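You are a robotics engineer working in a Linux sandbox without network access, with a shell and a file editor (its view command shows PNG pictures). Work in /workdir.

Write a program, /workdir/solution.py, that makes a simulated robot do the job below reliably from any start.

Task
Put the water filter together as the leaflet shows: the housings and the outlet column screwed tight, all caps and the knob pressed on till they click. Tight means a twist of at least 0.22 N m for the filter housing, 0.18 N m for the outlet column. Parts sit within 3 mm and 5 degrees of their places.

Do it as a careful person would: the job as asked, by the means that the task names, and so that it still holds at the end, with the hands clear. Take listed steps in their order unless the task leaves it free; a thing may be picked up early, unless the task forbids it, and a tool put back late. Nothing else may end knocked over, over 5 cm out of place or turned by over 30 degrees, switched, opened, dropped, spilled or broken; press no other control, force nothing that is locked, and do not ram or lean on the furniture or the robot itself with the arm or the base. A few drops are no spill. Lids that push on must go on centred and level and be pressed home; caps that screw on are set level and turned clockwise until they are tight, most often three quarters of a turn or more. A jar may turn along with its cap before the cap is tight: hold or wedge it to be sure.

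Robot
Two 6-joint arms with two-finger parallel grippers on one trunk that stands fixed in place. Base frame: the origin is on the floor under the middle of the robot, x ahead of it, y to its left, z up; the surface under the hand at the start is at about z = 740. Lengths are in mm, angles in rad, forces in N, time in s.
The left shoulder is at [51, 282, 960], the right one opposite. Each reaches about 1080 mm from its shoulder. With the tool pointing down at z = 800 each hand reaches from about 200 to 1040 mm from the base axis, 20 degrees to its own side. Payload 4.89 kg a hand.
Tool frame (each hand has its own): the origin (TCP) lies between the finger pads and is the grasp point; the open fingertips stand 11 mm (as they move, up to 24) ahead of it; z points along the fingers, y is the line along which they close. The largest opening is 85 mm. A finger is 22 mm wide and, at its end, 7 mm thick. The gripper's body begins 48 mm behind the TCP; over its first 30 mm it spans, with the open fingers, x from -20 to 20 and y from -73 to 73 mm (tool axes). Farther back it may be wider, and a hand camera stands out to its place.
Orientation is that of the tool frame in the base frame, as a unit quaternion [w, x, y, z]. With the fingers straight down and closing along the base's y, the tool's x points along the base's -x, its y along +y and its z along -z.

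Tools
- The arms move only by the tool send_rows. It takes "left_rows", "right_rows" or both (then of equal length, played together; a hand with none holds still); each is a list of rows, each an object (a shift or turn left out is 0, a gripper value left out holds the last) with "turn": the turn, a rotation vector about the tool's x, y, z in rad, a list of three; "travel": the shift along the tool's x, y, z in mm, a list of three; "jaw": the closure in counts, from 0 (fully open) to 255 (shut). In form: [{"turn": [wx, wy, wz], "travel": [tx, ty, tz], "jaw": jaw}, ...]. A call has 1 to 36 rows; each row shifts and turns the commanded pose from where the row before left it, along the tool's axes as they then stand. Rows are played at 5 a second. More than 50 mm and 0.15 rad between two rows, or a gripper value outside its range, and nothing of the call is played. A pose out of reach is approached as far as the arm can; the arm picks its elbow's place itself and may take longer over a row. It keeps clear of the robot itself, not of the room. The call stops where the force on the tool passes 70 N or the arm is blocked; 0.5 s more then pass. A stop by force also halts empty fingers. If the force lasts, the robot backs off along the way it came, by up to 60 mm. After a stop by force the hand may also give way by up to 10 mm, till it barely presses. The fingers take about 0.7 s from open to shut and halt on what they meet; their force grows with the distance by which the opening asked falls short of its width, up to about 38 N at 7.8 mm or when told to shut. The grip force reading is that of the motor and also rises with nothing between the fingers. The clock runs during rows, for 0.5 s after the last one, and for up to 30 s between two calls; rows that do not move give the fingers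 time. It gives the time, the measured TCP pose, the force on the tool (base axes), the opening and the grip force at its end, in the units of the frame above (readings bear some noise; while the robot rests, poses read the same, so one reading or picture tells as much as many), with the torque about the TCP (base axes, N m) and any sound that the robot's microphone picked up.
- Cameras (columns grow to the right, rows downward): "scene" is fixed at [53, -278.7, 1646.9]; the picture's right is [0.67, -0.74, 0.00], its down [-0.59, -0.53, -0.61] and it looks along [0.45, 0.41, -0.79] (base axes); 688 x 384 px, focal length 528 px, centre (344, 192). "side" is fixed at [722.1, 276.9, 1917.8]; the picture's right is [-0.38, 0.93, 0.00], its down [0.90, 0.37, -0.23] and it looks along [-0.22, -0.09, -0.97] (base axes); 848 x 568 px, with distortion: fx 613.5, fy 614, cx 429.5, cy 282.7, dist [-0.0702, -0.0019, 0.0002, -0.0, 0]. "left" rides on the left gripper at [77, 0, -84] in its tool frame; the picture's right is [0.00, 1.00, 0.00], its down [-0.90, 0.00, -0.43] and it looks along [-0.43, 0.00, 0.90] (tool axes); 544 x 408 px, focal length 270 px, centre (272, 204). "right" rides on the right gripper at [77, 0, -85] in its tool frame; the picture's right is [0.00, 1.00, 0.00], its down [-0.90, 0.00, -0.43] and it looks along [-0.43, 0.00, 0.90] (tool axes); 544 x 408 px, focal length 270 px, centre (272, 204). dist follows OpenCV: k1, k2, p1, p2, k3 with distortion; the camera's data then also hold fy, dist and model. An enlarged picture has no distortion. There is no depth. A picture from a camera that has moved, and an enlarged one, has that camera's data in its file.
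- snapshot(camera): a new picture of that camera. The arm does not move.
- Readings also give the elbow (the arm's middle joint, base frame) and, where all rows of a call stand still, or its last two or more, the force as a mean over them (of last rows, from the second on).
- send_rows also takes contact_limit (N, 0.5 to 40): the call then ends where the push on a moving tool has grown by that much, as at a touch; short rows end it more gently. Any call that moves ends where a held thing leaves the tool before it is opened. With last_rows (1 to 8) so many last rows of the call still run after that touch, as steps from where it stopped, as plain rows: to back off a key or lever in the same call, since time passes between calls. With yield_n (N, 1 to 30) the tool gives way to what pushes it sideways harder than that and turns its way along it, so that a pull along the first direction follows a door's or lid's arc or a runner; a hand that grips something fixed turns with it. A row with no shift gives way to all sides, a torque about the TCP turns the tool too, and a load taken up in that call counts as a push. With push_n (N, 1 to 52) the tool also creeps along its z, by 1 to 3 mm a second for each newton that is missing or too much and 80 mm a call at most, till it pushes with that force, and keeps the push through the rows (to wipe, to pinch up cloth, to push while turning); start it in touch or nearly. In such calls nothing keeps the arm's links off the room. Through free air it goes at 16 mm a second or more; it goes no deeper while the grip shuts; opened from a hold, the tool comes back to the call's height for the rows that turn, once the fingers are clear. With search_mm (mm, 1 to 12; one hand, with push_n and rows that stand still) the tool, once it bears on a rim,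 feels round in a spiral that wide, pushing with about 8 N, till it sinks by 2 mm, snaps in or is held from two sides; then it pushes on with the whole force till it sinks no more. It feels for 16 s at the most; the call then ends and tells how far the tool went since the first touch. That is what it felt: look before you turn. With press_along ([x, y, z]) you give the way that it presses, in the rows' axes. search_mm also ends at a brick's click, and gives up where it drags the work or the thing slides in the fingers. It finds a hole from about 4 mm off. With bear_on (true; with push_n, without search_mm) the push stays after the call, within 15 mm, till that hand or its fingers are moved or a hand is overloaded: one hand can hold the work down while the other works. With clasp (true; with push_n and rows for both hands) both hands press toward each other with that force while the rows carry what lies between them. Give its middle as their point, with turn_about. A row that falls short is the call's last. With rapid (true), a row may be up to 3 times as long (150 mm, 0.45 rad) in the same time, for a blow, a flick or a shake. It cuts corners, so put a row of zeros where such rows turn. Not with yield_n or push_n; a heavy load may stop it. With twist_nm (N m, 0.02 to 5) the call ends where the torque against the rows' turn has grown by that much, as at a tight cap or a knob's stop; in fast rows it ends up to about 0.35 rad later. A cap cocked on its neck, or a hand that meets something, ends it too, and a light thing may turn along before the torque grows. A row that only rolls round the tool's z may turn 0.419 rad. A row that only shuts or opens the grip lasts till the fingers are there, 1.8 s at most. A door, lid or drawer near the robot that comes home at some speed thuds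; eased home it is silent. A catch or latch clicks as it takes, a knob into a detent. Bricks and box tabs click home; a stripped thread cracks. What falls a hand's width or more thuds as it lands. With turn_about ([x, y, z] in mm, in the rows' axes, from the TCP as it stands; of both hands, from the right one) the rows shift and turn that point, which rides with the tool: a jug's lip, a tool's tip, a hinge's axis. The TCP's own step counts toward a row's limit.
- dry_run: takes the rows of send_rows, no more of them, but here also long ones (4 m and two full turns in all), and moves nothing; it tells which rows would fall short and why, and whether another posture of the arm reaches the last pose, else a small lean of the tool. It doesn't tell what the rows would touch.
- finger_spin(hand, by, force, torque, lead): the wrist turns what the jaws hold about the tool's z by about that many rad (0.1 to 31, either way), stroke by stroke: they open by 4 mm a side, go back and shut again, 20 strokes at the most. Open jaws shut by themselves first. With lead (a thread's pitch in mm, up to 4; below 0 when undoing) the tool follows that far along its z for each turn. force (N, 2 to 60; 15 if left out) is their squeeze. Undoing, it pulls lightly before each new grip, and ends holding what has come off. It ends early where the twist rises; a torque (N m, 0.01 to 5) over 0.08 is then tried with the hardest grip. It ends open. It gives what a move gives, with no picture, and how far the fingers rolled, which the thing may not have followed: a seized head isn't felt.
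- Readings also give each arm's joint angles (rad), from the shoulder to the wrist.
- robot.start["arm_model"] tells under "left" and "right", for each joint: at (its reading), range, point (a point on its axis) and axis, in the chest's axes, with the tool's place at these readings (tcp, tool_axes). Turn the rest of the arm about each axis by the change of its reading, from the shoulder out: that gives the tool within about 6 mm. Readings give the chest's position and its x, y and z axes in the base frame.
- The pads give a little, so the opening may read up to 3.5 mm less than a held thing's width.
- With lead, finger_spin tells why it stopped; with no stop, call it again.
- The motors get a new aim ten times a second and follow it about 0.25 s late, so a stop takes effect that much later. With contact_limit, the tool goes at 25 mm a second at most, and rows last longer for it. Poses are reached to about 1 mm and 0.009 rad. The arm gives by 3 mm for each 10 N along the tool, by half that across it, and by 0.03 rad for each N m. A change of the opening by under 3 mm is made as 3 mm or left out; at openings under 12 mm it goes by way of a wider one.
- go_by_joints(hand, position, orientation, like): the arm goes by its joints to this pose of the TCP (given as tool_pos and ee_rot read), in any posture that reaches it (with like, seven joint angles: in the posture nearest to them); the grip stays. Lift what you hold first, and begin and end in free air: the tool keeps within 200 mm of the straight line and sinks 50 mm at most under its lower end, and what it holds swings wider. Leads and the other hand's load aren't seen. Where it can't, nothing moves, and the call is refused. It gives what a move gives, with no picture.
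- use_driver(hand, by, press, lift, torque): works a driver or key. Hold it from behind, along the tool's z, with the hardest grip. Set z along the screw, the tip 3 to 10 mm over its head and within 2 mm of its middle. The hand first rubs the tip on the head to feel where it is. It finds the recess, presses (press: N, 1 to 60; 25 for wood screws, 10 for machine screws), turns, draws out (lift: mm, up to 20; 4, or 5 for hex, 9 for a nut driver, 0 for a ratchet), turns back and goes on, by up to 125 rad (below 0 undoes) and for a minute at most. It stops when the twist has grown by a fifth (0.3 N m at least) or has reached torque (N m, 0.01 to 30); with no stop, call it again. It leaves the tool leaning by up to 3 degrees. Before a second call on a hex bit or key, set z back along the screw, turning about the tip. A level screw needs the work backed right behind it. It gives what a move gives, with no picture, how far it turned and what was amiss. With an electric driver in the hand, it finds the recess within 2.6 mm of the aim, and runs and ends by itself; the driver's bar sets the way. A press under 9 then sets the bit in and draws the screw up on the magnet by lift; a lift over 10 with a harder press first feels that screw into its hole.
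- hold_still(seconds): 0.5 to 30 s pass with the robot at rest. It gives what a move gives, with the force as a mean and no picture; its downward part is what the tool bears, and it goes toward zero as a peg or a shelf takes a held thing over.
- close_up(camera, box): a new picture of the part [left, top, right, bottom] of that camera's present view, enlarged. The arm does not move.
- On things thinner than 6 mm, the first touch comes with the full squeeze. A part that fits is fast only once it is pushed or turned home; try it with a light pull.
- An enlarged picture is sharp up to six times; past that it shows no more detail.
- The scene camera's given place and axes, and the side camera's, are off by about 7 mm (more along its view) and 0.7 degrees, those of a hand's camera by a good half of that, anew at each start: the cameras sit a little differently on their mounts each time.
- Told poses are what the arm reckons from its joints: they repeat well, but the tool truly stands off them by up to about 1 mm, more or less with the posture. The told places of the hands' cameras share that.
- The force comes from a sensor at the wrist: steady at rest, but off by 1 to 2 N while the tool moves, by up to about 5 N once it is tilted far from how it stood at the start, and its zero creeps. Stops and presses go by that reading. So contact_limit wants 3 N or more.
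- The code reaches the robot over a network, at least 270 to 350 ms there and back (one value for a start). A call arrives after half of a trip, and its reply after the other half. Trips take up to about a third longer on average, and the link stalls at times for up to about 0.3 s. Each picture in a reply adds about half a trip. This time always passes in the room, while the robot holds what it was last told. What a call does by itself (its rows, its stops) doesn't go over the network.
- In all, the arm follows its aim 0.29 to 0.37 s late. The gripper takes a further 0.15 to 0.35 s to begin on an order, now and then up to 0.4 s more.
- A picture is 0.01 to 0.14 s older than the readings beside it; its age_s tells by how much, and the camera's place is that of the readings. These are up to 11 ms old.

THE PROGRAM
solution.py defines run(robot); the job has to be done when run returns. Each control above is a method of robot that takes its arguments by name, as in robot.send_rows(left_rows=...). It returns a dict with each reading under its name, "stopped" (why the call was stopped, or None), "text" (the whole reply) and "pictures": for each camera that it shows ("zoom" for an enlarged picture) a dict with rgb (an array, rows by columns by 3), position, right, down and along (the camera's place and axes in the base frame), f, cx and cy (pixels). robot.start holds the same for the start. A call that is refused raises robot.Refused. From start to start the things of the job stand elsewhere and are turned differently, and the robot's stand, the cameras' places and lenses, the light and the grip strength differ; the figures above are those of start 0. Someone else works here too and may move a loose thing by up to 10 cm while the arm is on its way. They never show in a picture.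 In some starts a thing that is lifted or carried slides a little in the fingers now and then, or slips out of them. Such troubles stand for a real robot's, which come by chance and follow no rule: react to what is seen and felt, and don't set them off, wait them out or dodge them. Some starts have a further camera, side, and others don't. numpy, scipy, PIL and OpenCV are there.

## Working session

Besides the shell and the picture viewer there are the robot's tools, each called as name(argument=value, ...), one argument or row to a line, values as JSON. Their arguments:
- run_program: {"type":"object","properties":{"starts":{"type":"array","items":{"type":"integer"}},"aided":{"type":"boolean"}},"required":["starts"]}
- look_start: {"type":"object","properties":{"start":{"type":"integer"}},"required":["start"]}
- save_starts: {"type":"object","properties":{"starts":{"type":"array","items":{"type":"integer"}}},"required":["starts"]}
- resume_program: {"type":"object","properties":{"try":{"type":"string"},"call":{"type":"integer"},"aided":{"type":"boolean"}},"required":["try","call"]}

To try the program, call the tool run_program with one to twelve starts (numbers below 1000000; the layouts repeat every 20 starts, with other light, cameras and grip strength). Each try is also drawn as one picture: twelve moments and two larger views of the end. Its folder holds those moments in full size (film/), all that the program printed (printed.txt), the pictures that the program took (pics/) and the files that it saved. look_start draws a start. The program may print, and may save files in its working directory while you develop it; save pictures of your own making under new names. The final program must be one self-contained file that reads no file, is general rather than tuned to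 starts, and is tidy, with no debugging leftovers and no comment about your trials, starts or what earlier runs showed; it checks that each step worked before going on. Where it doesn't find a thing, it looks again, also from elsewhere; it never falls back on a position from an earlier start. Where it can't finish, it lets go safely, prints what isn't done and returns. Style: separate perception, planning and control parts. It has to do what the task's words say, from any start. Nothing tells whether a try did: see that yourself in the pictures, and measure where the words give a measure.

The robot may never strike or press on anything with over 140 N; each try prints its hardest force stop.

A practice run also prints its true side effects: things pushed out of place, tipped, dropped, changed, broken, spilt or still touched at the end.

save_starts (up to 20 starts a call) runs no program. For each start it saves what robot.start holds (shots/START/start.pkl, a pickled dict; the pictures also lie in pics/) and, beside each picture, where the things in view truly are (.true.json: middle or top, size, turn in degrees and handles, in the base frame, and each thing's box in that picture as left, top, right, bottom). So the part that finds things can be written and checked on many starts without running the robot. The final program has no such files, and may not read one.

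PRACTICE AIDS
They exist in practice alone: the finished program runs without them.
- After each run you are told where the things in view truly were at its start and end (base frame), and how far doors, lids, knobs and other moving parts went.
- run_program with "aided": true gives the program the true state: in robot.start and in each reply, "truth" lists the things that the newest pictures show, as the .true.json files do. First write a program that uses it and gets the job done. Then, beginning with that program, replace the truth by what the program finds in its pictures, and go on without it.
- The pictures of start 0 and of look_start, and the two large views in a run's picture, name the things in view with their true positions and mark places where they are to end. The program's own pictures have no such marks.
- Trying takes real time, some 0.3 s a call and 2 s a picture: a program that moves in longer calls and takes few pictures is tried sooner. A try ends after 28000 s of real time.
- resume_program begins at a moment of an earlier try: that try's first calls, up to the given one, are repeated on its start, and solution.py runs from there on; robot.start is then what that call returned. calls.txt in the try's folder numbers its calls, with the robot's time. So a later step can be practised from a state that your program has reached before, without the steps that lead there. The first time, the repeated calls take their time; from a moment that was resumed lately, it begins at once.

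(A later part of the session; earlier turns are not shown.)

```bash
cd /workdir && cat src/40_control.py && cat src/50_job.py
```

```text
# ======================================================================================
# Control: one arm
# ======================================================================================

MOST_ROWS = 36
STILL = {"travel": [0.0, 0.0, 0.0]}


class Setback(Exception):
    """Something went otherwise than planned; the step can be tried again."""


class Slip(Setback):
    """The held part has left the fingers."""


class Arm:
    """Moves one hand. aim is the pose last commanded, pose the one measured.

    load is (kind, hold), the hold being the part's pose in the tool's frame; grasp is the hold as it was taken.
    """

    def __init__(self, robot, hand):
        self.robot, self.hand = robot, hand
        self.correction, self.load, self.grasp, self.heard = Pose(np.zeros(3)), None, None, ""
        self.note(robot.start)
        self.aim, self.asked_opening = self.pose, self.opening

    def note(self, reply):
        w, x, y, z = reply[f"{self.hand}_ee_rot"]
        self.pose = Pose(np.array(reply[f"{self.hand}_tool_pos"], float), Rotation.from_quat([x, y, z, w]).as_matrix())
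        self.opening, self.grip = reply[f"{self.hand}_opening"], reply[f"{self.hand}_grasp_force"]
        self.stopped = reply["stopped"]
        self.heard += str(reply.get("heard") or "")

    def jaw(self, opening):
        self.asked_opening = opening
        return round(255 * (1 - min(opening, FULL_OPENING) / FULL_OPENING))

    def play(self, rows, **options):
        for first in range(0, len(rows), MOST_ROWS):
            self.note(self.robot.send_rows(**{f"{self.hand}_rows": rows[first:first + MOST_ROWS]}, **options))
            if self.load and "left the tool" in (self.stopped or ""):
                kind, self.load, self.aim = self.load[0], None, self.pose
                raise Slip(f"the {kind.name} has slipped out")
            if self.stopped:
                break

    def follow(self, legs, opening=None, **options):
        """Goes along lists of poses, pausing between them; tells whether it got to the end."""
        rows = []
        for leg in legs:
            if np.linalg.norm(leg[-1].p - self.aim.p) < 0.02 and np.allclose(leg[-1].R, self.aim.R, atol=2e-4):
                continue
            rows += [STILL] * bool(rows)
            for pose in leg:
                change, self.aim = self.aim.inverse() @ pose, pose
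                rows.append({"travel": change.p.tolist(), "turn": turn_of(change.R).tolist()})
        if opening is not None and opening != self.asked_opening:
            rows = [dict((rows or [STILL])[0], jaw=self.jaw(opening))] + rows[1:]
        if not rows:
            return True
        self.play(rows, **options)
        error = self.aim.inverse() @ self.pose
        apart, twisted = np.linalg.norm(error.p), np.linalg.norm(turn_of(error.R))
        if self.stopped or apart > 2.5 or twisted > 0.03:
            self.aim = self.pose
        return not self.stopped and apart < 22 and twisted < 0.1

    def move(self, goal, pace=30.0):
        if not self.follow([sweep(self.aim, goal, step=pace)]):
            raise Setback(f"the {self.hand} arm was held up: {self.stopped or 'it fell short'}")

    def rise(self, by, pace=20.0):
        self.move(self.aim.shifted(UP * by), pace)

    def lower(self, by, limit=7.0, pace=3.0):
        """Goes down gently until something is touched; tells whether that happened."""
        return not self.follow([sweep(self.aim, self.aim.shifted(-UP * by), step=pace)], contact_limit=limit)

    def settle(self, goal, within, point=np.zeros(3)):
        """Corrects the aim until a point of the tool's frame stands over where it does at the goal."""
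        for _ in range(5):
            error, twist = goal.to_world(point) - self.pose.to_world(point), turn_of(goal.R @ self.pose.R.T)
            if math.hypot(*error[:2]) < within and abs(error[2]) < 1.5 and np.linalg.norm(twist) < 0.015:
                break
            gain = 0.7 if np.linalg.norm(error) < 1.5 else 1.0
            rotation = turn(0.8 * twist * (np.linalg.norm(twist) >= 0.012)) @ self.aim.R
            self.move(Pose(self.aim.to_world(point) + gain * error - rotation @ point, rotation))

    def push(self, force, seconds, **options):
        """Pushes straight down with that force."""
        self.play([STILL] * round(5 * seconds), push_n=force, press_along=(-self.aim.R[2]).tolist(), **options)
        self.aim = self.pose

    def set_opening(self, opening):
        self.play([{"jaw": self.jaw(opening)}])

    def spin(self, by, lead, torque):
        """Screws in what the fingers are round; tells whether the twist rose to the torque."""
        self.note(self.robot.finger_spin(hand=self.hand, by=by, force=25, torque=torque, lead=lead))
        self.aim, self.asked_opening = self.pose, self.opening
        return "twist" in (self.stopped or "")

    def look(self, point=None, size=None):
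        """A view from the hand's camera: the whole of it, or enlarged to size mm round a point."""
        if point is None:
            picture = self.robot.snapshot(camera=self.hand)["pictures"][self.hand]
        else:
            q = (self.pose @ CAMERA @ self.correction).to_local(point)
            half = PICTURE_SIZE / 2 * np.clip(LENS_F * size / q[2] / PICTURE_SIZE[1], 0.17, 1.0)
            middle = np.clip(PICTURE_SIZE / 2 + LENS_F * q[:2] / q[2], half, PICTURE_SIZE - half)
            box = np.r_[middle - half, middle + half].tolist()
            picture = self.robot.close_up(camera=self.hand, box=box)["pictures"]["zoom"]
        in_view = placed(hand_model(self.opening + 1)[:7], self.pose)
        if point is None and self.load:
            in_view += self.carried.pieces
        return View(picture, self.hand, self.correction, in_view)

    @property
    def carried(self):
        kind, hold = self.load
        return Part(kind, self.pose @ hold)


# ======================================================================================
# Control: the job
# ======================================================================================

NEAR_ROW, FAR_ROW = (380.0, 0.26), (600.0, 0.12)
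MOST_ATTEMPTS = 12
SNAP_FORCE = 36.0


class Job:
    def __init__(self, robot):
        self.arms = {hand: Arm(robot, hand) for hand in HANDS}
        chest = Pose(np.array(robot.start["chest position"], float), np.array(robot.start["chest axes"], float).T)
        self.kinematics = {hand: Kinematics(robot.start["arm_model"][hand], chest) for hand in HANDS}
        self.scene = self.planner = self.tone = self.busy = None
        self.last_seen, self.mistaken = {}, []

    # ---- getting about ----

    def travel(self, arm, goal, opening=None, without=None):
        body = loaded_skin(*arm.load) if arm.load else hand_skin(round(max(arm.opening, opening or 0.0)))
        try:
            legs = self.planner.route(arm.hand, arm.aim, goal, body, without)
        except NoWay:
            legs = None
        if legs is None or not arm.follow(legs, opening):
            self.planner.shunned.append((arm.hand, goal))
            raise Setback(f"the {arm.hand} arm did not get there: {arm.stopped or 'the way is barred'}")

    def park(self, arm):
        self.travel(arm, self.planner.rest[arm.hand])

    def use(self, hand):
        """The arm of that hand, once the other is out of its way."""
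        if self.busy not in (None, hand):
            self.park(self.arms[self.busy])
        self.busy = hand
        return self.arms[hand]

    # ---- finding things ----

    def overview(self):
        """Wide views of the whole table, from high over it."""
        def view_from(arm, row, y, roll=0.0):
            x, pitch = row
            arm.move(Pose(np.array([x, y, SURVEY_Z]), turn((roll, 0, 0)) @ tool_rotation(0, pitch)), 45.0)
            return arm.look()

        left, right = self.arms.values()
        views = [view_from(right, row, y) for row, y in ((NEAR_ROW, -80), (FAR_ROW, -80), (FAR_ROW, -330), (NEAR_ROW, -330))]
        inner = [view_from(left, row, 200) for row in (FAR_ROW, NEAR_ROW)]
        table = Survey(inner, {"left": table_tone(inner)}).table_top()
        y = min(480.0, table.at.p[1] + table.half[1] - 200)
        return views + inner + [view_from(left, row, y, 0.2) for row in (NEAR_ROW, FAR_ROW)]

    def calibration_views(self, arm):
        """Close views of the boss nearest to the arm, with the wrist turned, from two heights."""
        shoulder = self.kinematics[arm.hand].points[0]
        bosses = [self.scene.base.to_world((x, 0, BOSS_TOP)) for x in BOSS_X]
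        boss = bosses[1] if arm.hand == "left" else min(bosses, key=lambda p: flat_distance(p, shoulder))
        stations = []
        for heights, yaws in (((960, 930), (-1.5, 0, 1.5)), ((860, 885, 905), (1.5, 0, -1.5))):
            options = [[Pose(at_height(boss, z), tool_rotation(yaw)) for yaw in yaws] for z in heights]
            options = [[pose for pose, room in zip(poses, self.planner.clearance(arm.hand, poses, hand_skin(85))[0])
                        if room > 12] for poses in options]
            views = []
            for pose in max(options, key=len):
                self.travel(arm, pose)
                views += [arm.look(boss, size) for size in ((72, 200) if pose.p[2] > 920 else (72,))]
            stations.append(views)
        return stations

    def survey(self):
        """Finds the table and the base, calibrates the cameras on the base, then finds the parts."""
        views = self.overview()
        self.tone = {hand: table_tone([view for view in views if view.hand == hand]) for hand in HANDS}
        survey = Survey(views, self.tone)
        table = survey.table_top()
        fit = survey.base(within(table, 0), BASE_MODEL)
        if fit is None or fit.support < LEAST_SUPPORT:
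            raise NoWay("the filter's base is not to be seen")
        base = fit.pose
        survey.ignore(placed([SLAB], base))
        leaflets = survey.leaflets(table)
        self.scene = Scene(table, leaflets, base, survey.heights(table, leaflets + placed([SLAB], base)))
        self.planner, self.busy = Planner(self.scene, self.kinematics), "left"
        for hand in ("right", "left"):
            arm = self.use(hand)
            own = [view for view in views if view.hand == hand]
            arm.correction, base = calibrate(self.calibration_views(arm) + [[view] for view in own], base)
            for view in own:
                view.pose = view.told @ arm.correction
        survey = Survey(views, self.tone)
        table = survey.table_top()
        survey.ignore(placed([SLAB], base))
        leaflets = survey.leaflets(table)
        parts, heights = survey.kit(table, base, leaflets)
        self.scene = self.planner.scene = Scene(table, leaflets, base, heights)
        self.scene.add_kit(parts, heights)

    def look_round(self, points):
        """Wide views of the table round the points, each by a hand that gets there."""
        views = []
        for point in points:
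            for hand in sorted(HANDS, key=lambda h: (h == "left") == (point[1] < -120)):
                pose = self.planner.viewpoint(hand, point)
                if pose is not None:
                    with contextlib.suppress(Setback):
                        arm = self.use(hand)
                        self.travel(arm, pose, None if arm.load else FULL_OPENING)
                        views.append(arm.look())
                    break
        return views

    def search(self, kind):
        """Looks for a part that is not where it was: first round that place, then all over the table."""
        near, table = self.last_seen.get(kind, self.scene.base.p), self.scene.table
        across = np.arange(self.scene.left_wall - 200, -450, -260)
        rounds = ([near + (dx, dy, 0) for dx, dy in ((70, 90), (-90, 0), (70, -90))],
                  [np.array([table.at.p[0] + dx, y, TABLE_Z]) for y in across for dx in (-170, 110)])
        views = []
        for points, reach in zip(rounds, (260.0, 2000.0)):
            views += self.look_round(points)
            if not views:
                continue
            survey, known = Survey(views, self.tone), self.scene.things()
            survey.ignore(self.scene.on_table())
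            expected = within(table, -10) * ramp(np.linalg.norm(GRID - at_height(near, TABLE_Z), axis=2), reach + 60, reach)
            expected *= np.where(self.scene.relief.heights > 45, 0.5, 1.0)
            found = [part for part in survey.find(kind, expected, known, fallen=True) if part.score > 0.12
                     and all(other.kind is not kind or flat_distance(other.middle, part.middle) > 12 for other in self.mistaken)]
            if found:
                self.scene.loose.append(found[0])
                return

    def sight(self, arm, part):
        """Measures a loose part from over it; one that is not there is struck off."""
        kind = part.kind
        view = arm.look(*close_view(part))
        fit = fit_part(part, [view], 10.0, self.scene.things(part))
        if fit.support < LEAST_SUPPORT:
            self.scene.loose.remove(part)
            self.mistaken.append(part)
            self.last_seen[kind] = part.middle
            raise Setback(f"the {kind.name} is not where it was")
        part.pose = fit.pose
        if kind.socket and abs(part.pose.axis[2]) > 0.9:
            standing = Part(kind, resting(kind, part.middle, 0.0, level=part.level))
            part.pose = resting(kind, part.middle, math.pi * shows_socket(view, standing), level=part.level)

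    def sight_load(self, arm):
        """Measures how the part lies in the fingers; tells whether it was made out."""
        kind = arm.load[0]
        if not self.grips(arm):
            raise Slip(f"the {kind.name} has slipped out")
        size = 150 if kind is SPOUT else math.hypot(2 * kind.radius, 0.7 * kind.height) + 22
        fit = fit_held(arm.look(arm.carried.middle, size), arm.pose, kind, arm.grasp)
        if fit.support >= LEAST_SUPPORT:
            arm.load = kind, fit.pose
        return fit.support >= LEAST_SUPPORT

    def sight_seated(self, arm, step):
        """The pose of the step's part on its guide, or None if it is not there."""
        seat = seat_pose(self.scene.base, step, step.seat)
        self.hover_over(arm, Part(step.kind, seat.shifted(UP * (step.rest - step.seat))))
        fit = fit_seated(arm.look(*close_view(Part(step.kind, seat))), step.kind, seat, self.scene.things())
        return fit.pose if fit.support >= LEAST_SUPPORT else None

    def sight_guide(self, arm, step):
        """The base's pose as the guide of this step shows it; None if the guide is not where it was."""
        base, stack = self.scene.base, self.scene.assembly(step.x)
        view = arm.look(seat_pose(base, step, step.entry).p, 2 * step.guide.radius + 50)
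        others = placed([piece for piece in self.scene.assembly() if all(piece is not own for own in stack)], base)
        whole, guide = fit_guide(view, base, stack, step.guide, others + arm.carried.pieces)
        if whole.support < LEAST_SUPPORT or flat_distance(whole.pose.p, base.p) > 5:
            return None
        self.scene.base = Pose(at_height(whole.pose.p, TABLE_Z), base.R)
        return Pose(at_height(guide.p, TABLE_Z), base.R)

    def find_base(self):
        """Looks for the base round where it was."""
        near, views = self.scene.base.p, []
        allowed = np.linalg.norm(GRID - at_height(near, TABLE_Z), axis=2) < 220
        for offsets in (((40, 90), (40, -90)), ((-90, 0), (140, 0))):
            views += self.look_round([near + (dx, dy, 0) for dx, dy in offsets])
            fit = Survey(views, self.tone).base(allowed, self.scene.assembly()) if views else None
            if fit is not None and fit.support >= LEAST_SUPPORT:
                self.scene.base = Pose(at_height(fit.pose.p, TABLE_Z), fit.pose.R)
                return
        raise Setback("the filter's base is not to be seen")

    # ---- handling ----

    @staticmethod
    def grips(arm):
        kind = arm.load[0]
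        return kind.width - 4.5 < arm.opening < kind.width + 3

    def take(self, transfer):
        """Picks the part up; tells False if it stands so far from where it was thought that a new plan is needed."""
        arm, part, kind = self.use(transfer.hand), transfer.part, transfer.part.kind
        rise = approach_rise(part)
        self.travel(arm, transfer.pick.shifted(UP * rise), transfer.opening)
        self.sight(arm, part)
        pick = min(tools_for(kind, part.pose, transfer.hold), key=lambda tool: angle_between(tool, transfer.pick), default=None)
        if pick is None or flat_distance(pick.p, transfer.pick.p) > 6 or angle_between(pick, transfer.pick) > 0.3:
            return False
        arm.move(pick.shifted(UP * rise))
        if arm.lower(rise, 10.0, 5.0) and arm.pose.p[2] > pick.p[2] + 2.5:
            arm.rise(rise)
            self.planner.shunned.append((arm.hand, pick))
            raise Setback(f"the fingers met something on the way to the {kind.name}")
        arm.settle(pick, 0.7 if kind.holder else 1.3)
        off = arm.pose.inverse() @ pick
        arm.grasp = Pose(off.p * (1, 0, 1), turn(turn_of(off.R) * (0, 1, 0))) @ transfer.hold
        arm.set_opening(kind.width - kind.squash if kind.squash else 0.0)
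        arm.load, arm.heard = (kind, arm.grasp), ""
        if not self.grips(arm):
            arm.load = None
            arm.set_opening(transfer.opening)
            arm.rise(rise)
            raise Setback(f"the fingers missed the {kind.name}")
        self.scene.loose.remove(part)
        self.mistaken = [other for other in self.mistaken if other.kind is not kind]
        self.last_seen[kind] = part.middle
        arm.rise(RAISE)
        return True

    def carry(self, arm, goal):
        """Takes the held part there, and keeps in mind where it would have fallen."""
        kind, hold = arm.load
        start = arm.carried.middle
        try:
            self.travel(arm, goal)
        finally:
            end = Part(kind, arm.pose @ hold).middle
            self.last_seen[kind] = end if arm.stopped else (start + end) / 2

    def release(self, arm, spare=11.0):
        kind, arm.load = arm.load[0], None
        arm.set_opening(kind.width + spare)

    def hover_over(self, arm, part):
        """Brings the open hand over a part that it has let go of; tells how far over its grasp it then is."""
        tool = min(tools_for(part.kind, part.pose, arm.grasp), key=lambda option: angle_between(option, arm.aim))
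        self.travel(arm, tool.shifted(UP * approach_rise(part)), max(part.kind.width + 14, 36.0))
        return approach_rise(part)

    def put_down(self, arm, place, anyhow=False):
        """Stands or lays the held part on the table at a planned tool pose; anyhow, on whatever is there."""
        kind, planned = arm.load
        goal = place @ planned
        self.carry(arm, place.shifted(UP * RAISE))
        self.sight_load(arm)
        hold = arm.load[1]
        rotation = turn_onto(place.R @ hold.axis, goal.axis) @ place.R
        place = Pose(goal.p - rotation @ hold.p, rotation)
        self.last_seen[kind] = goal.p
        arm.move(place.shifted(UP * RAISE))
        arm.lower(RAISE - 10, 8.0, 5.0) or arm.lower(15.0, 5.0, 2.5)
        part = arm.carried
        if part.level > 8 and not anyhow:
            self.planner.shunned_spots.append(part.middle)
            arm.rise(RAISE)
            raise Setback(f"something is in the way of the {kind.name}")
        self.release(arm, 16.0)
        self.scene.loose.append(Part(kind, Pose(at_height(part.pose.p, goal.p[2]), goal.R)))
        arm.rise(RAISE + 20)

    def insert(self, arm, step, base):
        """Brings the held part onto its guide and down as far as it goes lightly; tells whether it went on."""
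        hold, seat = arm.load[1], seat_pose(base, step, step.entry + 4)
        rotation = seat.R @ hold.R.T if step.kind is SPOUT else turn_onto(arm.aim.R @ hold.axis, UP) @ arm.aim.R
        start = Pose(seat.p - rotation @ hold.p, rotation)
        arm.move(Pose(at_height(start.p, arm.aim.p[2]), rotation))
        if not arm.lower(arm.aim.p[2] - start.p[2], 8.0, 5.0):
            arm.settle(start, 0.35, hold.p)
            arm.lower(step.entry + 4 - step.rest + 3)
        depth = min((step.entry - step.rest) / 2, 6.0)
        if step.kind is SEAL:
            return abs(self.foot(arm) - step.rest) < 3.5
        if step.entry - depth < self.foot(arm) < step.entry + 2.5 and not step.kind.is_ring:
            arm.push(10.0, 1.0, search_mm=3)
        elif step.fixing == "slide" and self.foot(arm) > step.seat + 2:
            arm.push(14.0, 1.0 + (self.foot(arm) - step.seat) / 14)
        return self.foot(arm) < (step.seat + 8 if step.fixing == "slide" else step.entry - depth)

    @staticmethod
    def foot(arm):
        return arm.carried.pose.p[2] - TABLE_Z

    def press(self, arm, step, force, side=0.0):
        """Presses on the part's top with the shut fingertips; tells how far over its seat it then stands."""
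        touch = self.planner.touch(arm.hand, step, arm.aim, side)
        self.travel(arm, touch.shifted(UP * 30), 0.0)
        arm.settle(touch.shifted(UP * 30), 0.6 if step.is_pierced else 2.0)
        if arm.lower(36.0, 5.0) and force:
            arm.push(force, 2.0)
            arm.rise(6.0)
            arm.lower(16.0, 5.0, 2.0)
        height = arm.pose.p[2] - touch.p[2]
        arm.rise(30.0)
        return height

    def mount(self, arm, step):
        """Brings the held part onto its guide."""
        for _ in range(4):
            cost, place = self.planner.best_mount(arm.hand, step, arm.load[1], None)
            if not np.isfinite(cost):
                break
            hover = place.shifted(UP * hover_rise(step, arm.load[1], self.planner.stack_top(step)))
            self.carry(arm, hover)
            if not self.sight_load(arm) or step.fixing == "screw" and not along_tool(arm.load[1]):
                raise Setback(f"the {step.kind.name} has slid in the fingers")
            base = self.sight_guide(arm, step)
            self.last_seen[step.kind] = arm.carried.middle
            if base is None:
                self.find_base()
                self.use(arm.hand)
                continue
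            try:
                if self.insert(arm, step, base):
                    return
            except Slip:
                arm.move(Pose(at_height(arm.aim.p, hover.p[2]), arm.aim.R))
                return
            arm.move(Pose(at_height(arm.aim.p, hover.p[2]), arm.aim.R), 15.0)
        raise Setback(f"the {step.kind.name} does not go on")

    # ---- fixing a part that is on its guide; each tells False if the part is not there after all ----

    def snap(self, arm, step):
        """Presses a cap on till it clicks."""
        if arm.load:
            arm.push(SNAP_FORCE, 2.4)
            self.release(arm)
            arm.rise(RAISE)
        height = self.press(arm, step, 0.0 if "snap" in arm.heard else 45.0)
        if height > 2.0:
            arm.heard = ""
            raise Setback(f"the {step.kind.name} is not home")
        return height > -2.5

    def screw(self, arm, step):
        """Turns the part on its thread until it is tight; one that binds early is undone and taken off."""
        kind, turns = step.kind, (step.rest - step.seat + 1) / step.lead * 2 * math.pi
        if not arm.load:
            pose = self.sight_seated(arm, step)
            if pose is None:
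                return False
            arm.lower(self.hover_over(arm, Part(kind, pose)), 10.0, 5.0)
        arm.load = None
        tight = any(arm.spin(by, step.lead, step.torque) for by in (min(turns, 30.0), 5.0, 5.0, 5.0))
        arm.rise(RAISE)
        height = self.press(arm, step, 0.0)
        if tight and height > 2.5:
            stuck = Part(kind, seat_pose(self.scene.base, step, step.seat + height))
            arm.lower(self.hover_over(arm, stuck), 10.0, 5.0)
            arm.spin(-min(turns, 30.0), -step.lead, 1.5 * step.torque)
            arm.set_opening(0.0)
            arm.load = kind, arm.grasp
            arm.rise(self.planner.stack_top(step) + 22 - self.foot(arm), 10.0)
            self.recover()
            return False
        if not tight and height > -2.5:
            raise Setback(f"the {kind.name} is not tight")
        return tight

    def let_go(self, arm, step):
        """Lets a part slide or drop to its seat, and presses it down where it stays high."""
        kind, seat = step.kind, seat_pose(self.scene.base, step, step.seat)
        if arm.load:
            self.release(arm, 8.0 if kind.aside else 11.0)
            arm.rise(RAISE)
        pose = self.sight_seated(arm, step)
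        if pose is None:
            return False
        if pose.p[2] > seat.p[2] + 2.4 or pose.lean > 0.065:
            height = self.press(arm, step, 14.0, yaw_of(-pose.R[:, 0] if kind is SPOUT else -pose.axis))
            if height > 2.0:
                raise Setback(f"the {kind.name} is not home")
            if height < -2.5:
                return False
        askew = wrap(yaw_of(seat.R[:, 0]) - yaw_of(pose.R[:, 0]))
        if kind is SPOUT and abs(askew) > 0.04:
            arm.lower(self.hover_over(arm, Part(kind, Pose(seat.p, turn(-UP * askew) @ seat.R))), 10.0, 5.0)
            arm.set_opening(0.0)
            arm.move(seat @ arm.grasp.inverse())
            arm.set_opening(kind.width + 11)
            arm.rise(RAISE)
            raise Setback("the spout stood askew")
        return True

    # ---- the steps ----

    def recover(self):
        """Leaves the hand empty: a part that is still held is stood on a free spot."""
        arm = self.arms[self.busy]
        for anyhow in (False, False, True):
            if arm.load and self.grips(arm):
                with contextlib.suppress(Setback):
                    self.sight_load(arm)
                    self.put_down(arm, self.planner.setting_down(arm.hand, *arm.load, arm.pose.p), anyhow)
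        if arm.load:
            self.release(arm)

    def fetch(self, step):
        """Takes a part one transfer on; tells whether it is then on its guide."""
        if self.scene.lacks(step.kind):
            self.search(step.kind)
        if not self.scene.loose_of(step.kind):
            raise NoWay(f"the {step.kind.name} is not to be seen")
        transfer = self.planner.transfer(step, self.scene.loose_of(step.kind), self.busy)
        if not self.take(transfer):
            return False
        if transfer.staged:
            self.put_down(self.arms[transfer.hand], transfer.place)
        else:
            self.mount(self.arms[transfer.hand], step)
        return not transfer.staged

    def do(self, step):
        fix = {"snap": self.snap, "screw": self.screw}.get(step.fixing, self.let_go)
        on_guide, self.planner.shunned = False, []
        for _ in range(MOST_ATTEMPTS):
            try:
                on_guide = on_guide or self.fetch(step)
                on_guide = on_guide and fix(self.arms[self.busy], step)
                if on_guide:
                    self.scene.fitted.append(Part(step.kind, seat_pose(Pose(np.zeros(3)), step, step.seat)))
                    return
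            except Setback as setback:
                print(f"Trying again: {setback}.")
                if not on_guide:
                    self.recover()
        raise NoWay(f"the {step.kind.name} could not be fitted")

    def withdraw(self):
        """Lets go of what is held and takes the hand clear of the work."""
        if self.planner is not None:
            with contextlib.suppress(Setback, NoWay):
                self.recover()
            with contextlib.suppress(Setback, NoWay):
                self.park(self.arms[self.busy])
```

```bash
cd /workdir && cat src/00_head.py src/10_solids.py src/12_kit.py src/14_hand.py src/28_scene.py
```

```text
"""Puts the water filter together as its leaflet shows.

The file has four parts: the kit's geometry, perception, planning and control.
Lengths are in mm and angles in rad, in the robot's base frame unless said otherwise.
"""
import contextlib
import functools
import itertools
import math
from dataclasses import dataclass, field, replace

import cv2
import numpy as np
from scipy import ndimage
from scipy.optimize import least_squares
from scipy.spatial.transform import Rotation

TABLE_Z = 740.0
UP = np.array([0.0, 0.0, 1.0])
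DOWN = np.diag([-1.0, 1.0, -1.0])
HANDS = ("left", "right")


def unit(v):
    v = np.asarray(v, float)
    return v / np.linalg.norm(v, axis=-1, keepdims=True)


def dot(a, b):
    return (a * b).sum(-1)


def turn(vector):
    return Rotation.from_rotvec(vector).as_matrix()


def turn_of(matrix):
    return Rotation.from_matrix(matrix).as_rotvec()


def heading(yaw):
    return np.array([math.cos(yaw), math.sin(yaw), 0.0])


def yaw_of(v):
    return math.atan2(v[1], v[0])


def wrap(angle):
    return (angle + math.pi) % (2 * math.pi) - math.pi


def at_height(p, z):
    return np.array([p[0], p[1], z], float)


def flat_distance(a, b):
    return math.hypot(a[0] - b[0], a[1] - b[1])


def turn_onto(a, b):
    """The least rotation that takes direction a to direction b."""
    axis = np.cross(a, b)
    sine = np.linalg.norm(axis)
    if sine < 1e-9:
        other = UP if abs(a[2]) < 0.9 else heading(0)
        return np.eye(3) if a @ b > 0 else turn(math.pi * unit(np.cross(a, other)))
    return turn(axis / sine * math.atan2(sine, a @ b))


@dataclass
class Pose:
    p: np.ndarray
    R: np.ndarray = field(default_factory=lambda: np.eye(3))

    def __matmul__(self, other):
        return Pose(self.p + self.R @ other.p, self.R @ other.R)

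    def inverse(self):
        return Pose(-self.R.T @ self.p, self.R.T)

    def to_world(self, points):
        return np.asarray(points, float) @ self.R.T + self.p

    def to_local(self, points):
        return (np.asarray(points, float) - self.p) @ self.R

    def shifted(self, by):
        return Pose(self.p + by, self.R)

    @property
    def axis(self):
        return self.R[:, 2]

    @property
    def lean(self):
        return math.acos(np.clip(self.R[2, 2], -1, 1))


def angle_between(a, b):
    return float(np.linalg.norm(turn_of(a.R @ b.R.T)))


# ======================================================================================
# Geometry: solids, the kit and the hand
# ======================================================================================

def circle(radius, height, count):
    angles = np.linspace(0, 2 * math.pi, count, endpoint=False)
    return np.stack([radius * np.cos(angles), radius * np.sin(angles), np.full(count, height)], 1)


@dataclass
class Round:
    """A turned piece about its own z. Outline points are (radius, height), from the foot up.

    rims are the circles that show as edges; squash narrows a soft piece along its y; a clear piece
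    hides nothing of its own part.
    """
    outline: tuple
    bore: float = 0.0
    rims: tuple = ()
    at: Pose = field(default_factory=lambda: Pose(np.zeros(3)))
    sides: bool = True
    squash: float = 1.0
    clear: bool = False

    @property
    def radius(self):
        return max(r for r, _ in self.outline)

    @property
    def span(self):
        return self.outline[0][1], self.outline[-1][1]

    @property
    def sphere(self):
        low, high = self.span
        return UP * (low + high) / 2, math.hypot(self.radius, (high - low) / 2)

    @property
    def corners(self):
        return np.concatenate([circle(r, h, 24) for r, h in self.outline])

    def distance(self, q):
        radii, heights = zip(*self.outline)
        r = np.hypot(q[..., 0], q[..., 1] / self.squash)
        across = r - np.interp(q[..., 2], heights, radii)
        if self.bore:
            across = np.maximum(across, self.bore - r)
        along = np.maximum(heights[0] - q[..., 2], q[..., 2] - heights[-1])
        outside = np.hypot(np.maximum(across, 0), np.maximum(along, 0))
        return outside + np.minimum(np.maximum(across, along), 0)

    def edges(self, eye, step):
        """Points and tangents of the rims and of the side outlines as seen from eye."""
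        points, tangents = [np.zeros((0, 3))], [np.zeros((0, 3))]
        for r, h in self.rims:
            points.append(circle(r, h, max(10, int(2 * math.pi * r / step))))
            tangents.append(np.cross(UP, points[-1]) / r)
        away = math.hypot(eye[0], eye[1])
        for (r0, h0), (r1, h1) in zip(self.outline, self.outline[1:]):
            if not self.sides or r0 != r1 or away < 1.3 * r0 or h1 - h0 < 3:
                continue
            sight = math.hypot(away, eye[2] - (h0 + h1) / 2)
            heights = np.linspace(h0 + 0.5, h1 - 0.5, max(2, int((h1 - h0) * away / sight / step)))
            for side in (-1, 1):
                foot = r0 * heading(yaw_of(eye) + side * math.acos(r0 / away))
                points.append(foot + heights[:, None] * UP)
                tangents.append(np.tile(UP, (len(heights), 1)))
        scale = np.array([1.0, self.squash, 1.0])
        return np.concatenate(points) * scale, np.concatenate(tangents) * scale


@dataclass
class Block:
    """A box about its own origin."""
    half: np.ndarray
    at: Pose

    @property
    def sphere(self):
        return np.zeros(3), float(np.linalg.norm(self.half))

    @property
    def corners(self):
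        return self.half * list(itertools.product((-1, 1), repeat=3))

    def distance(self, q):
        out = np.abs(q) - self.half
        return np.linalg.norm(np.maximum(out, 0), axis=-1) + np.minimum(out.max(-1), 0)


def block(xs, ys, zs):
    bounds = np.array([sorted(xs), sorted(ys), sorted(zs)], float)
    return Block((bounds[:, 1] - bounds[:, 0]) / 2, Pose(bounds.mean(1)))


def rod(start, end, radius, sides=True):
    along = np.array(end, float) - start
    outline = ((radius, 0.0), (radius, float(np.linalg.norm(along))))
    return Round(outline, at=Pose(np.array(start, float), turn_onto(UP, unit(along))), sides=sides)


def placed(pieces, pose):
    return [replace(piece, at=pose @ piece.at) for piece in pieces]


def distance_to(pieces, points, limit=60.0):
    """Signed distance of points from the nearest piece, cut off at limit."""
    flat = points.reshape(-1, 3)
    nearest = np.full(len(flat), float(limit))
    low, high = flat.min(0, initial=np.inf), flat.max(0, initial=-np.inf)
    for piece in pieces:
        centre, radius = piece.sphere
        centre = piece.at.to_world(centre)
        if (np.maximum(low - centre, centre - high) > radius + limit).any():
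            continue
        offset = flat - centre
        near = np.einsum("ij,ij->i", offset, offset) < (radius + limit) ** 2
        if near.any():
            nearest[near] = np.minimum(nearest[near], piece.distance(piece.at.to_local(flat[near])))
    return nearest.reshape(points.shape[:-1])


def chamfered(radius, foot, top, chamfer, bore=0.0, rims=(), at=(0.0, 0.0, 0.0)):
    outline = ((radius, foot), (radius, top - chamfer), (radius - chamfer, top))
    return Round(outline, bore, outline + tuple(rims), Pose(np.array(at, float)))


def ring(radius, bore, height):
    outline = ((radius, 0.0), (radius, height))
    return Round(outline, bore, outline + ((bore, 0.0), (bore, height)))


def spout_model():
    path = [(16, 0, 10), (22, 0, 11.5), (57.5, 0, 33.5), (67, 0, 34.5), (81, 0, 30), (87, 0, 19), (88, 0, 12)]
    arm = [rod(a, b, 5.0, sides=math.dist(a, b) > 12) for a, b in zip(path, path[1:])]
    return [ring(16.0, 7.5, 20.0)] + arm + [rod((88, 0, 12), (88, 0, 0), 6.0, sides=False)]


@dataclass(frozen=True)
class Patch:
    """A stretch of a part that shows in one colour."""
    colour: str
    radius: float
    low: float
    high: float
    bore: float = 0.0

    @property
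    def stands_out(self):
        return self.colour != "mirror"


@dataclass(eq=False)
class Kind:
    """A kind of part, upright with its foot at the origin.

    width is what the fingers close on, aside how far from the axis they do so, and tips how far over
    the foot they end. A soft part is held with a slight squash. rest is the height of the foot in the
    kit, holder the reach and height of what it stands in there. socket is the radius of a cap's hole.
    """
    name: str
    count: int
    model: list
    patches: tuple
    width: float
    tips: float
    aside: float = 0.0
    squash: float = 0.0
    rest: float = 0.0
    holder: tuple = ()
    socket: float = 0.0

    @property
    def radius(self):
        return self.model[0].radius

    @property
    def height(self):
        return max(piece.span[1] for piece in self.model if not piece.at.p.any())

    @property
    def is_ring(self):
        return self.height < self.radius / 2


def cap(name, count, colour, radius, height, chamfer, socket):
    return Kind(name, count, [chamfered(radius, 0.0, height, chamfer)], (Patch(colour, radius, 0.0, height),),
                2 * radius, 4.0, socket=socket)


def cartridge(name, colour):
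    body = chamfered(20.0, 0.0, 72.0, 1.0, 6.6, ((8.0, 72.0), (6.6, 70.6)))
    return Kind(name, 1, [body], (Patch(colour, 20.0, 0.0, 72.0),), 40.0, 46.0)


INLET_CAP = cap("inlet cap", 1, "green", 10.0, 18.0, 2.0, 5.5)
RETAINER = cap("retainer cap", 3, "blue", 14.5, 16.5, 1.5, 6.5)
KNOB = cap("knob", 1, "black", 15.0, 20.0, 3.0, 7.5)
CARTRIDGES = (cartridge("sediment cartridge", "white"), cartridge("carbon cartridge", "black"),
              cartridge("resin cartridge", "yellow"))
SEAL = Kind("seal", 3, [ring(28.6, 24.2, 5.0)], (Patch("black", 28.6, 0.0, 5.0, 24.2),),
            6.4, 2.0, aside=26.2, rest=16.0, holder=(68.0, 8.0))
WASHER = Kind("outlet washer", 1, [ring(14.0, 6.4, 5.0)], (Patch("red", 14.0, 0.0, 5.0, 6.4),),
              28.0, -1.0, squash=2.3, rest=16.0, holder=(68.0, 8.0))
RISER = Kind("riser pipe", 3, [chamfered(6.0, 0.0, 100.0, 1.0, 3.9, ((3.9, 100.0), (6.0, 90.0), (6.0, 97.0)))],
             (Patch("bluish", 6.0, 90.0, 97.0), Patch("white", 6.0, 25.0, 89.0)),
             12.0, 74.0, rest=8.0, holder=(40.0, 32.0))
HOUSING = Kind("housing", 3, [ring(28.4, 24.7, 18.0), Round(((27.5, 18.0), (27.5, 111.0), (24.5, 114.0)),
                                                            rims=((26.8, 113.0),), clear=True)],
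               (Patch("blue", 28.6, 0.0, 18.0), Patch("clear", 27.5, 20.0, 111.0)), 57.0, 88.0)
COLUMN = Kind("outlet column", 1, [chamfered(13.0, 0.0, 115.0, 0.6), chamfered(6.9, 115.0, 146.0, 1.0)],
              (Patch("yellow", 6.9, 115.0, 146.0), Patch("mirror", 13.0, 0.0, 105.0)), 26.5, 93.0)
SPOUT = Kind("spout", 1, spout_model(), (Patch("chrome", 16.0, 0.0, 20.0, 7.5),), 32.0, 3.0)
KINDS = (HOUSING, *CARTRIDGES, SEAL, WASHER, COLUMN, RISER, RETAINER, INLET_CAP, KNOB, SPOUT)

# The base's own frame: the origin is on the table under its middle, x runs from IN to OUT.
DECK, BOSS_TOP = 32.0, 49.0
INLET_X, BOSS_X, OUTLET_X = -160.0, (-100.0, -14.0, 72.0), 146.0
SLAB = block((-180, 180), (-50, 50), (0, DECK))
BOSSES = [chamfered(23.9, DECK, BOSS_TOP, 1.2, 6.15, ((7.35, BOSS_TOP), (6.15, 47.8)), (x, 0, 0)) for x in BOSS_X]
STUDS = [chamfered(4.9, DECK, 44.0, 1.0, at=(INLET_X, 0, 0)), chamfered(5.8, DECK, 49.0, 1.1, at=(OUTLET_X, 0, 0))]
BASE_MODEL = BOSSES + STUDS


@dataclass(eq=False)
class Part:
    """A part at its last known pose; score tells how much it looked like its kind."""
    kind: Kind
    pose: Pose
    score: float = 1.0

    @property
    def pieces(self):
        return placed(self.kind.model, self.pose)

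    @property
    def middle(self):
        return self.pose.to_world(UP * self.kind.height / 2)

    @property
    def level(self):
        """The height of its lowest point over the table."""
        lean = self.pose.lean
        return (self.middle[2] - TABLE_Z - abs(math.cos(lean)) * self.kind.height / 2
                - math.sin(lean) * self.kind.radius)


def upright(point, height=0.0, yaw=0.0):
    return Pose(at_height(point, TABLE_Z + height), turn(UP * yaw))


def resting(kind, point, lean, yaw=0.0, level=0.0):
    """The pose of a part with its middle over the point and its top leaning toward yaw."""
    rotation = turn(UP * yaw) @ turn((0.0, lean, 0.0))
    rise = abs(math.cos(lean)) * kind.height / 2 + abs(math.sin(lean)) * kind.radius
    return Pose(at_height(point, TABLE_Z + level + rise) - rotation[:, 2] * kind.height / 2, rotation)


@dataclass(eq=False)
class Step:
    """One step of the leaflet: which part goes where along the base, and how it is fixed.

    The heights are those of the part's foot over the table: where it meets the guide that takes it,
    how far it sinks while it is held and lightly pushed, and where it ends. lead and torque belong
    to threads.
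    """
    kind: Kind
    x: float
    guide: Round
    entry: float
    rest: float
    seat: float
    fixing: str
    lead: float = 0.0
    torque: float = 0.0

    @property
    def is_pierced(self):
        """Whether the guide stands out of the seated part's top."""
        return self.entry > self.seat + self.kind.height


def leaflet_steps():
    inlet, outlet = STUDS
    risers = [chamfered(6.0, 122.0, 134.0, 1.0, 3.9, ((3.9, 134.0), (6.0, 131.0)), (x, 0, 0)) for x in BOSS_X]
    pin = chamfered(6.9, 172.5, 183.0, 1.0, at=(OUTLET_X, 0, 0))
    steps = [Step(INLET_CAP, INLET_X, inlet, 44.0, 36.0, DECK, "snap")]
    steps += [Step(SEAL, x, boss, BOSS_TOP, 47.0, DECK, "drop") for x, boss in zip(BOSS_X, BOSSES)]
    steps += [Step(RISER, x, boss, BOSS_TOP, 34.0, 34.0, "slide") for x, boss in zip(BOSS_X, BOSSES)]
    steps += [Step(kind, x, riser, 134.0, BOSS_TOP, BOSS_TOP, "slide") for kind, x, riser in zip(CARTRIDGES, BOSS_X, risers)]
    steps += [Step(RETAINER, x, riser, 134.0, 126.0, 121.4, "snap") for x, riser in zip(BOSS_X, risers)]
    steps += [Step(HOUSING, x, boss, BOSS_TOP, 43.4, 37.0, "screw", 2.3, 0.36) for x, boss in zip(BOSS_X, BOSSES)]
    return steps + [Step(WASHER, OUTLET_X, outlet, 49.0, 43.0, DECK, "drop"),
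                    Step(COLUMN, OUTLET_X, outlet, 49.0, 45.0, 37.0, "screw", 1.45, 0.30),
                    Step(SPOUT, OUTLET_X, pin, 183.0, 152.0, 152.0, "slide"),
                    Step(KNOB, OUTLET_X, pin, 183.0, 176.0, 172.3, "snap")]


def seat_pose(base, step, height):
    """Where the step's part stands at that height; its x points to the base's labelled side."""
    return base @ Pose(np.array([step.x, 0.0, height]), turn(-UP * math.pi / 2))


FULL_OPENING = 85.0
LENS_F, PICTURE_SIZE = 270.5, np.array([544.0, 408.0])
CAMERA = Pose(np.array([77.0, 0.0, -84.5]), np.array([[0.0, -0.902, -0.432], [1.0, 0.0, 0.0], [0.0, -0.432, 0.902]]))


def tip_reach(opening):
    """How far the fingertips stand ahead of the TCP."""
    return float(np.interp(opening, (0, 15, 32, 45, 58, 72, 85), (24.1, 24.3, 23.2, 21.7, 19.5, 15.8, 11.0)))


def hand_model(opening):
    """The gripper in its tool frame: four blocks for the fingers, then links, body and camera."""
    half, tip = opening / 2, tip_reach(opening)
    pieces = [block((-11, 11), (side * half, side * (half + thick)), (tip - back, tip - front))
              for side in (-1, 1) for thick, back, front in ((7.5, 8, 0), (13, 38, 6))]
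    pieces += [block((-14, 14), (side * half, side * (half + 34)), (tip - 58, tip - 36)) for side in (-1, 1)]
    knuckles = 64 + 0.13 * opening
    pieces += [block((-20, 20), (-knuckles, knuckles), (-90, min(tip - 58, -44))),
               block((-54, 38), (-38, 38), (-150, -85)),
               block((38, 98), (-18, 18), (-125, -80))]
    return pieces


def skin(pieces, spacing=11.0):
    """Points on the surfaces of the pieces."""
    points = []
    for piece in pieces:
        if isinstance(piece, Block):
            axes = [np.linspace(-h, h, max(2, math.ceil(2 * h / spacing) + 1)) for h in piece.half]
            grid = np.stack(np.meshgrid(*axes), -1).reshape(-1, 3)
            local = grid[(np.abs(grid) >= piece.half - 1e-6).any(1)]
        else:
            low, high = piece.span
            heights = np.linspace(low, high, max(2, math.ceil((high - low) / spacing) + 1))
            local = np.concatenate([circle(piece.radius, h, max(8, int(7 * piece.radius / spacing))) for h in heights])
        points.append(piece.at.to_world(local))
    return np.concatenate(points)


class Scene:
    """What is known of the workplace. The poses of the fitted parts are in the base's frame."""
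    ROBOT_STAND = [block((-200, 165), (-510, 510), (0, 799))] + [
        rod((60, side * 420, 799), (60, side * 420, 1030), 76.0) for side in (-1, 1)]

    def __init__(self, table, leaflets, base, heights):
        self.table, self.base = table, base
        depth, length, _ = table.half
        walls = [block((depth, depth + 200), (-2000, 2000), (0, 1500)),
                 block((-2000, 2000), (length, length + 200), (0, 1500))]
        self.leaflets, self.left_wall = leaflets, table.at.p[1] + length
        self.walls = placed(walls, table.at)
        self.relief, self.rail = Relief(heights), []
        self.loose, self.fitted = [], []

    def add_kit(self, parts, heights):
        """Takes in the parts found; what covers the table round those in holders is the low holder."""
        self.loose = list(parts)
        for part in parts:
            if part.kind.holder:
                reach, height = part.kind.holder
                near = np.linalg.norm((GRID - part.pose.p)[..., :2], axis=2) < reach
                heights = np.where(near, np.minimum(heights, height), heights)
        self.relief = Relief(heights)
        rings = np.array([part.pose.p for part in parts if part.kind.is_ring])
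        if len(rings) > 2:
            middle = rings.mean(0)
            frame = upright(middle, 0.0, yaw_of(np.linalg.svd(rings - middle)[2][0]))
            along = frame.to_local(rings)[:, 0]
            self.rail = placed([block((along.min() - 35, along.max() + 35), (-7, 7), (0, SEAL.rest))], frame)

    def loose_of(self, kind):
        return [part for part in self.loose if part.kind is kind]

    def lacks(self, kind):
        """Whether a part of this kind is neither fitted nor known to lie anywhere."""
        return sum(part.kind is kind for part in self.loose + self.fitted) < kind.count

    def assembly(self, x=None):
        """The pieces on the base in its own frame; with x, those at that place only."""
        pieces = BASE_MODEL + [piece for part in self.fitted for piece in part.pieces]
        return [piece for piece in pieces if x is None or flat_distance(piece.at.p, (x, 0)) < 1]

    def on_table(self, without=None):
        loose = [piece for part in self.loose if part is not without for piece in part.pieces]
        return self.leaflets + placed(self.assembly(), self.base) + loose

    def things(self, without=None):
        return self.walls + self.on_table(without)

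    def ground(self):
        """The solids that fingertips may come close to from above."""
        return [self.table, self.relief] + self.rail + placed([SLAB], self.base)

    @contextlib.contextmanager
    def supposing(self, part, instead):
        """For a while, the scene with a loose part put elsewhere."""
        loose, self.loose = self.loose, [instead if other is part else other for other in self.loose]
        yield
        self.loose = loose
```

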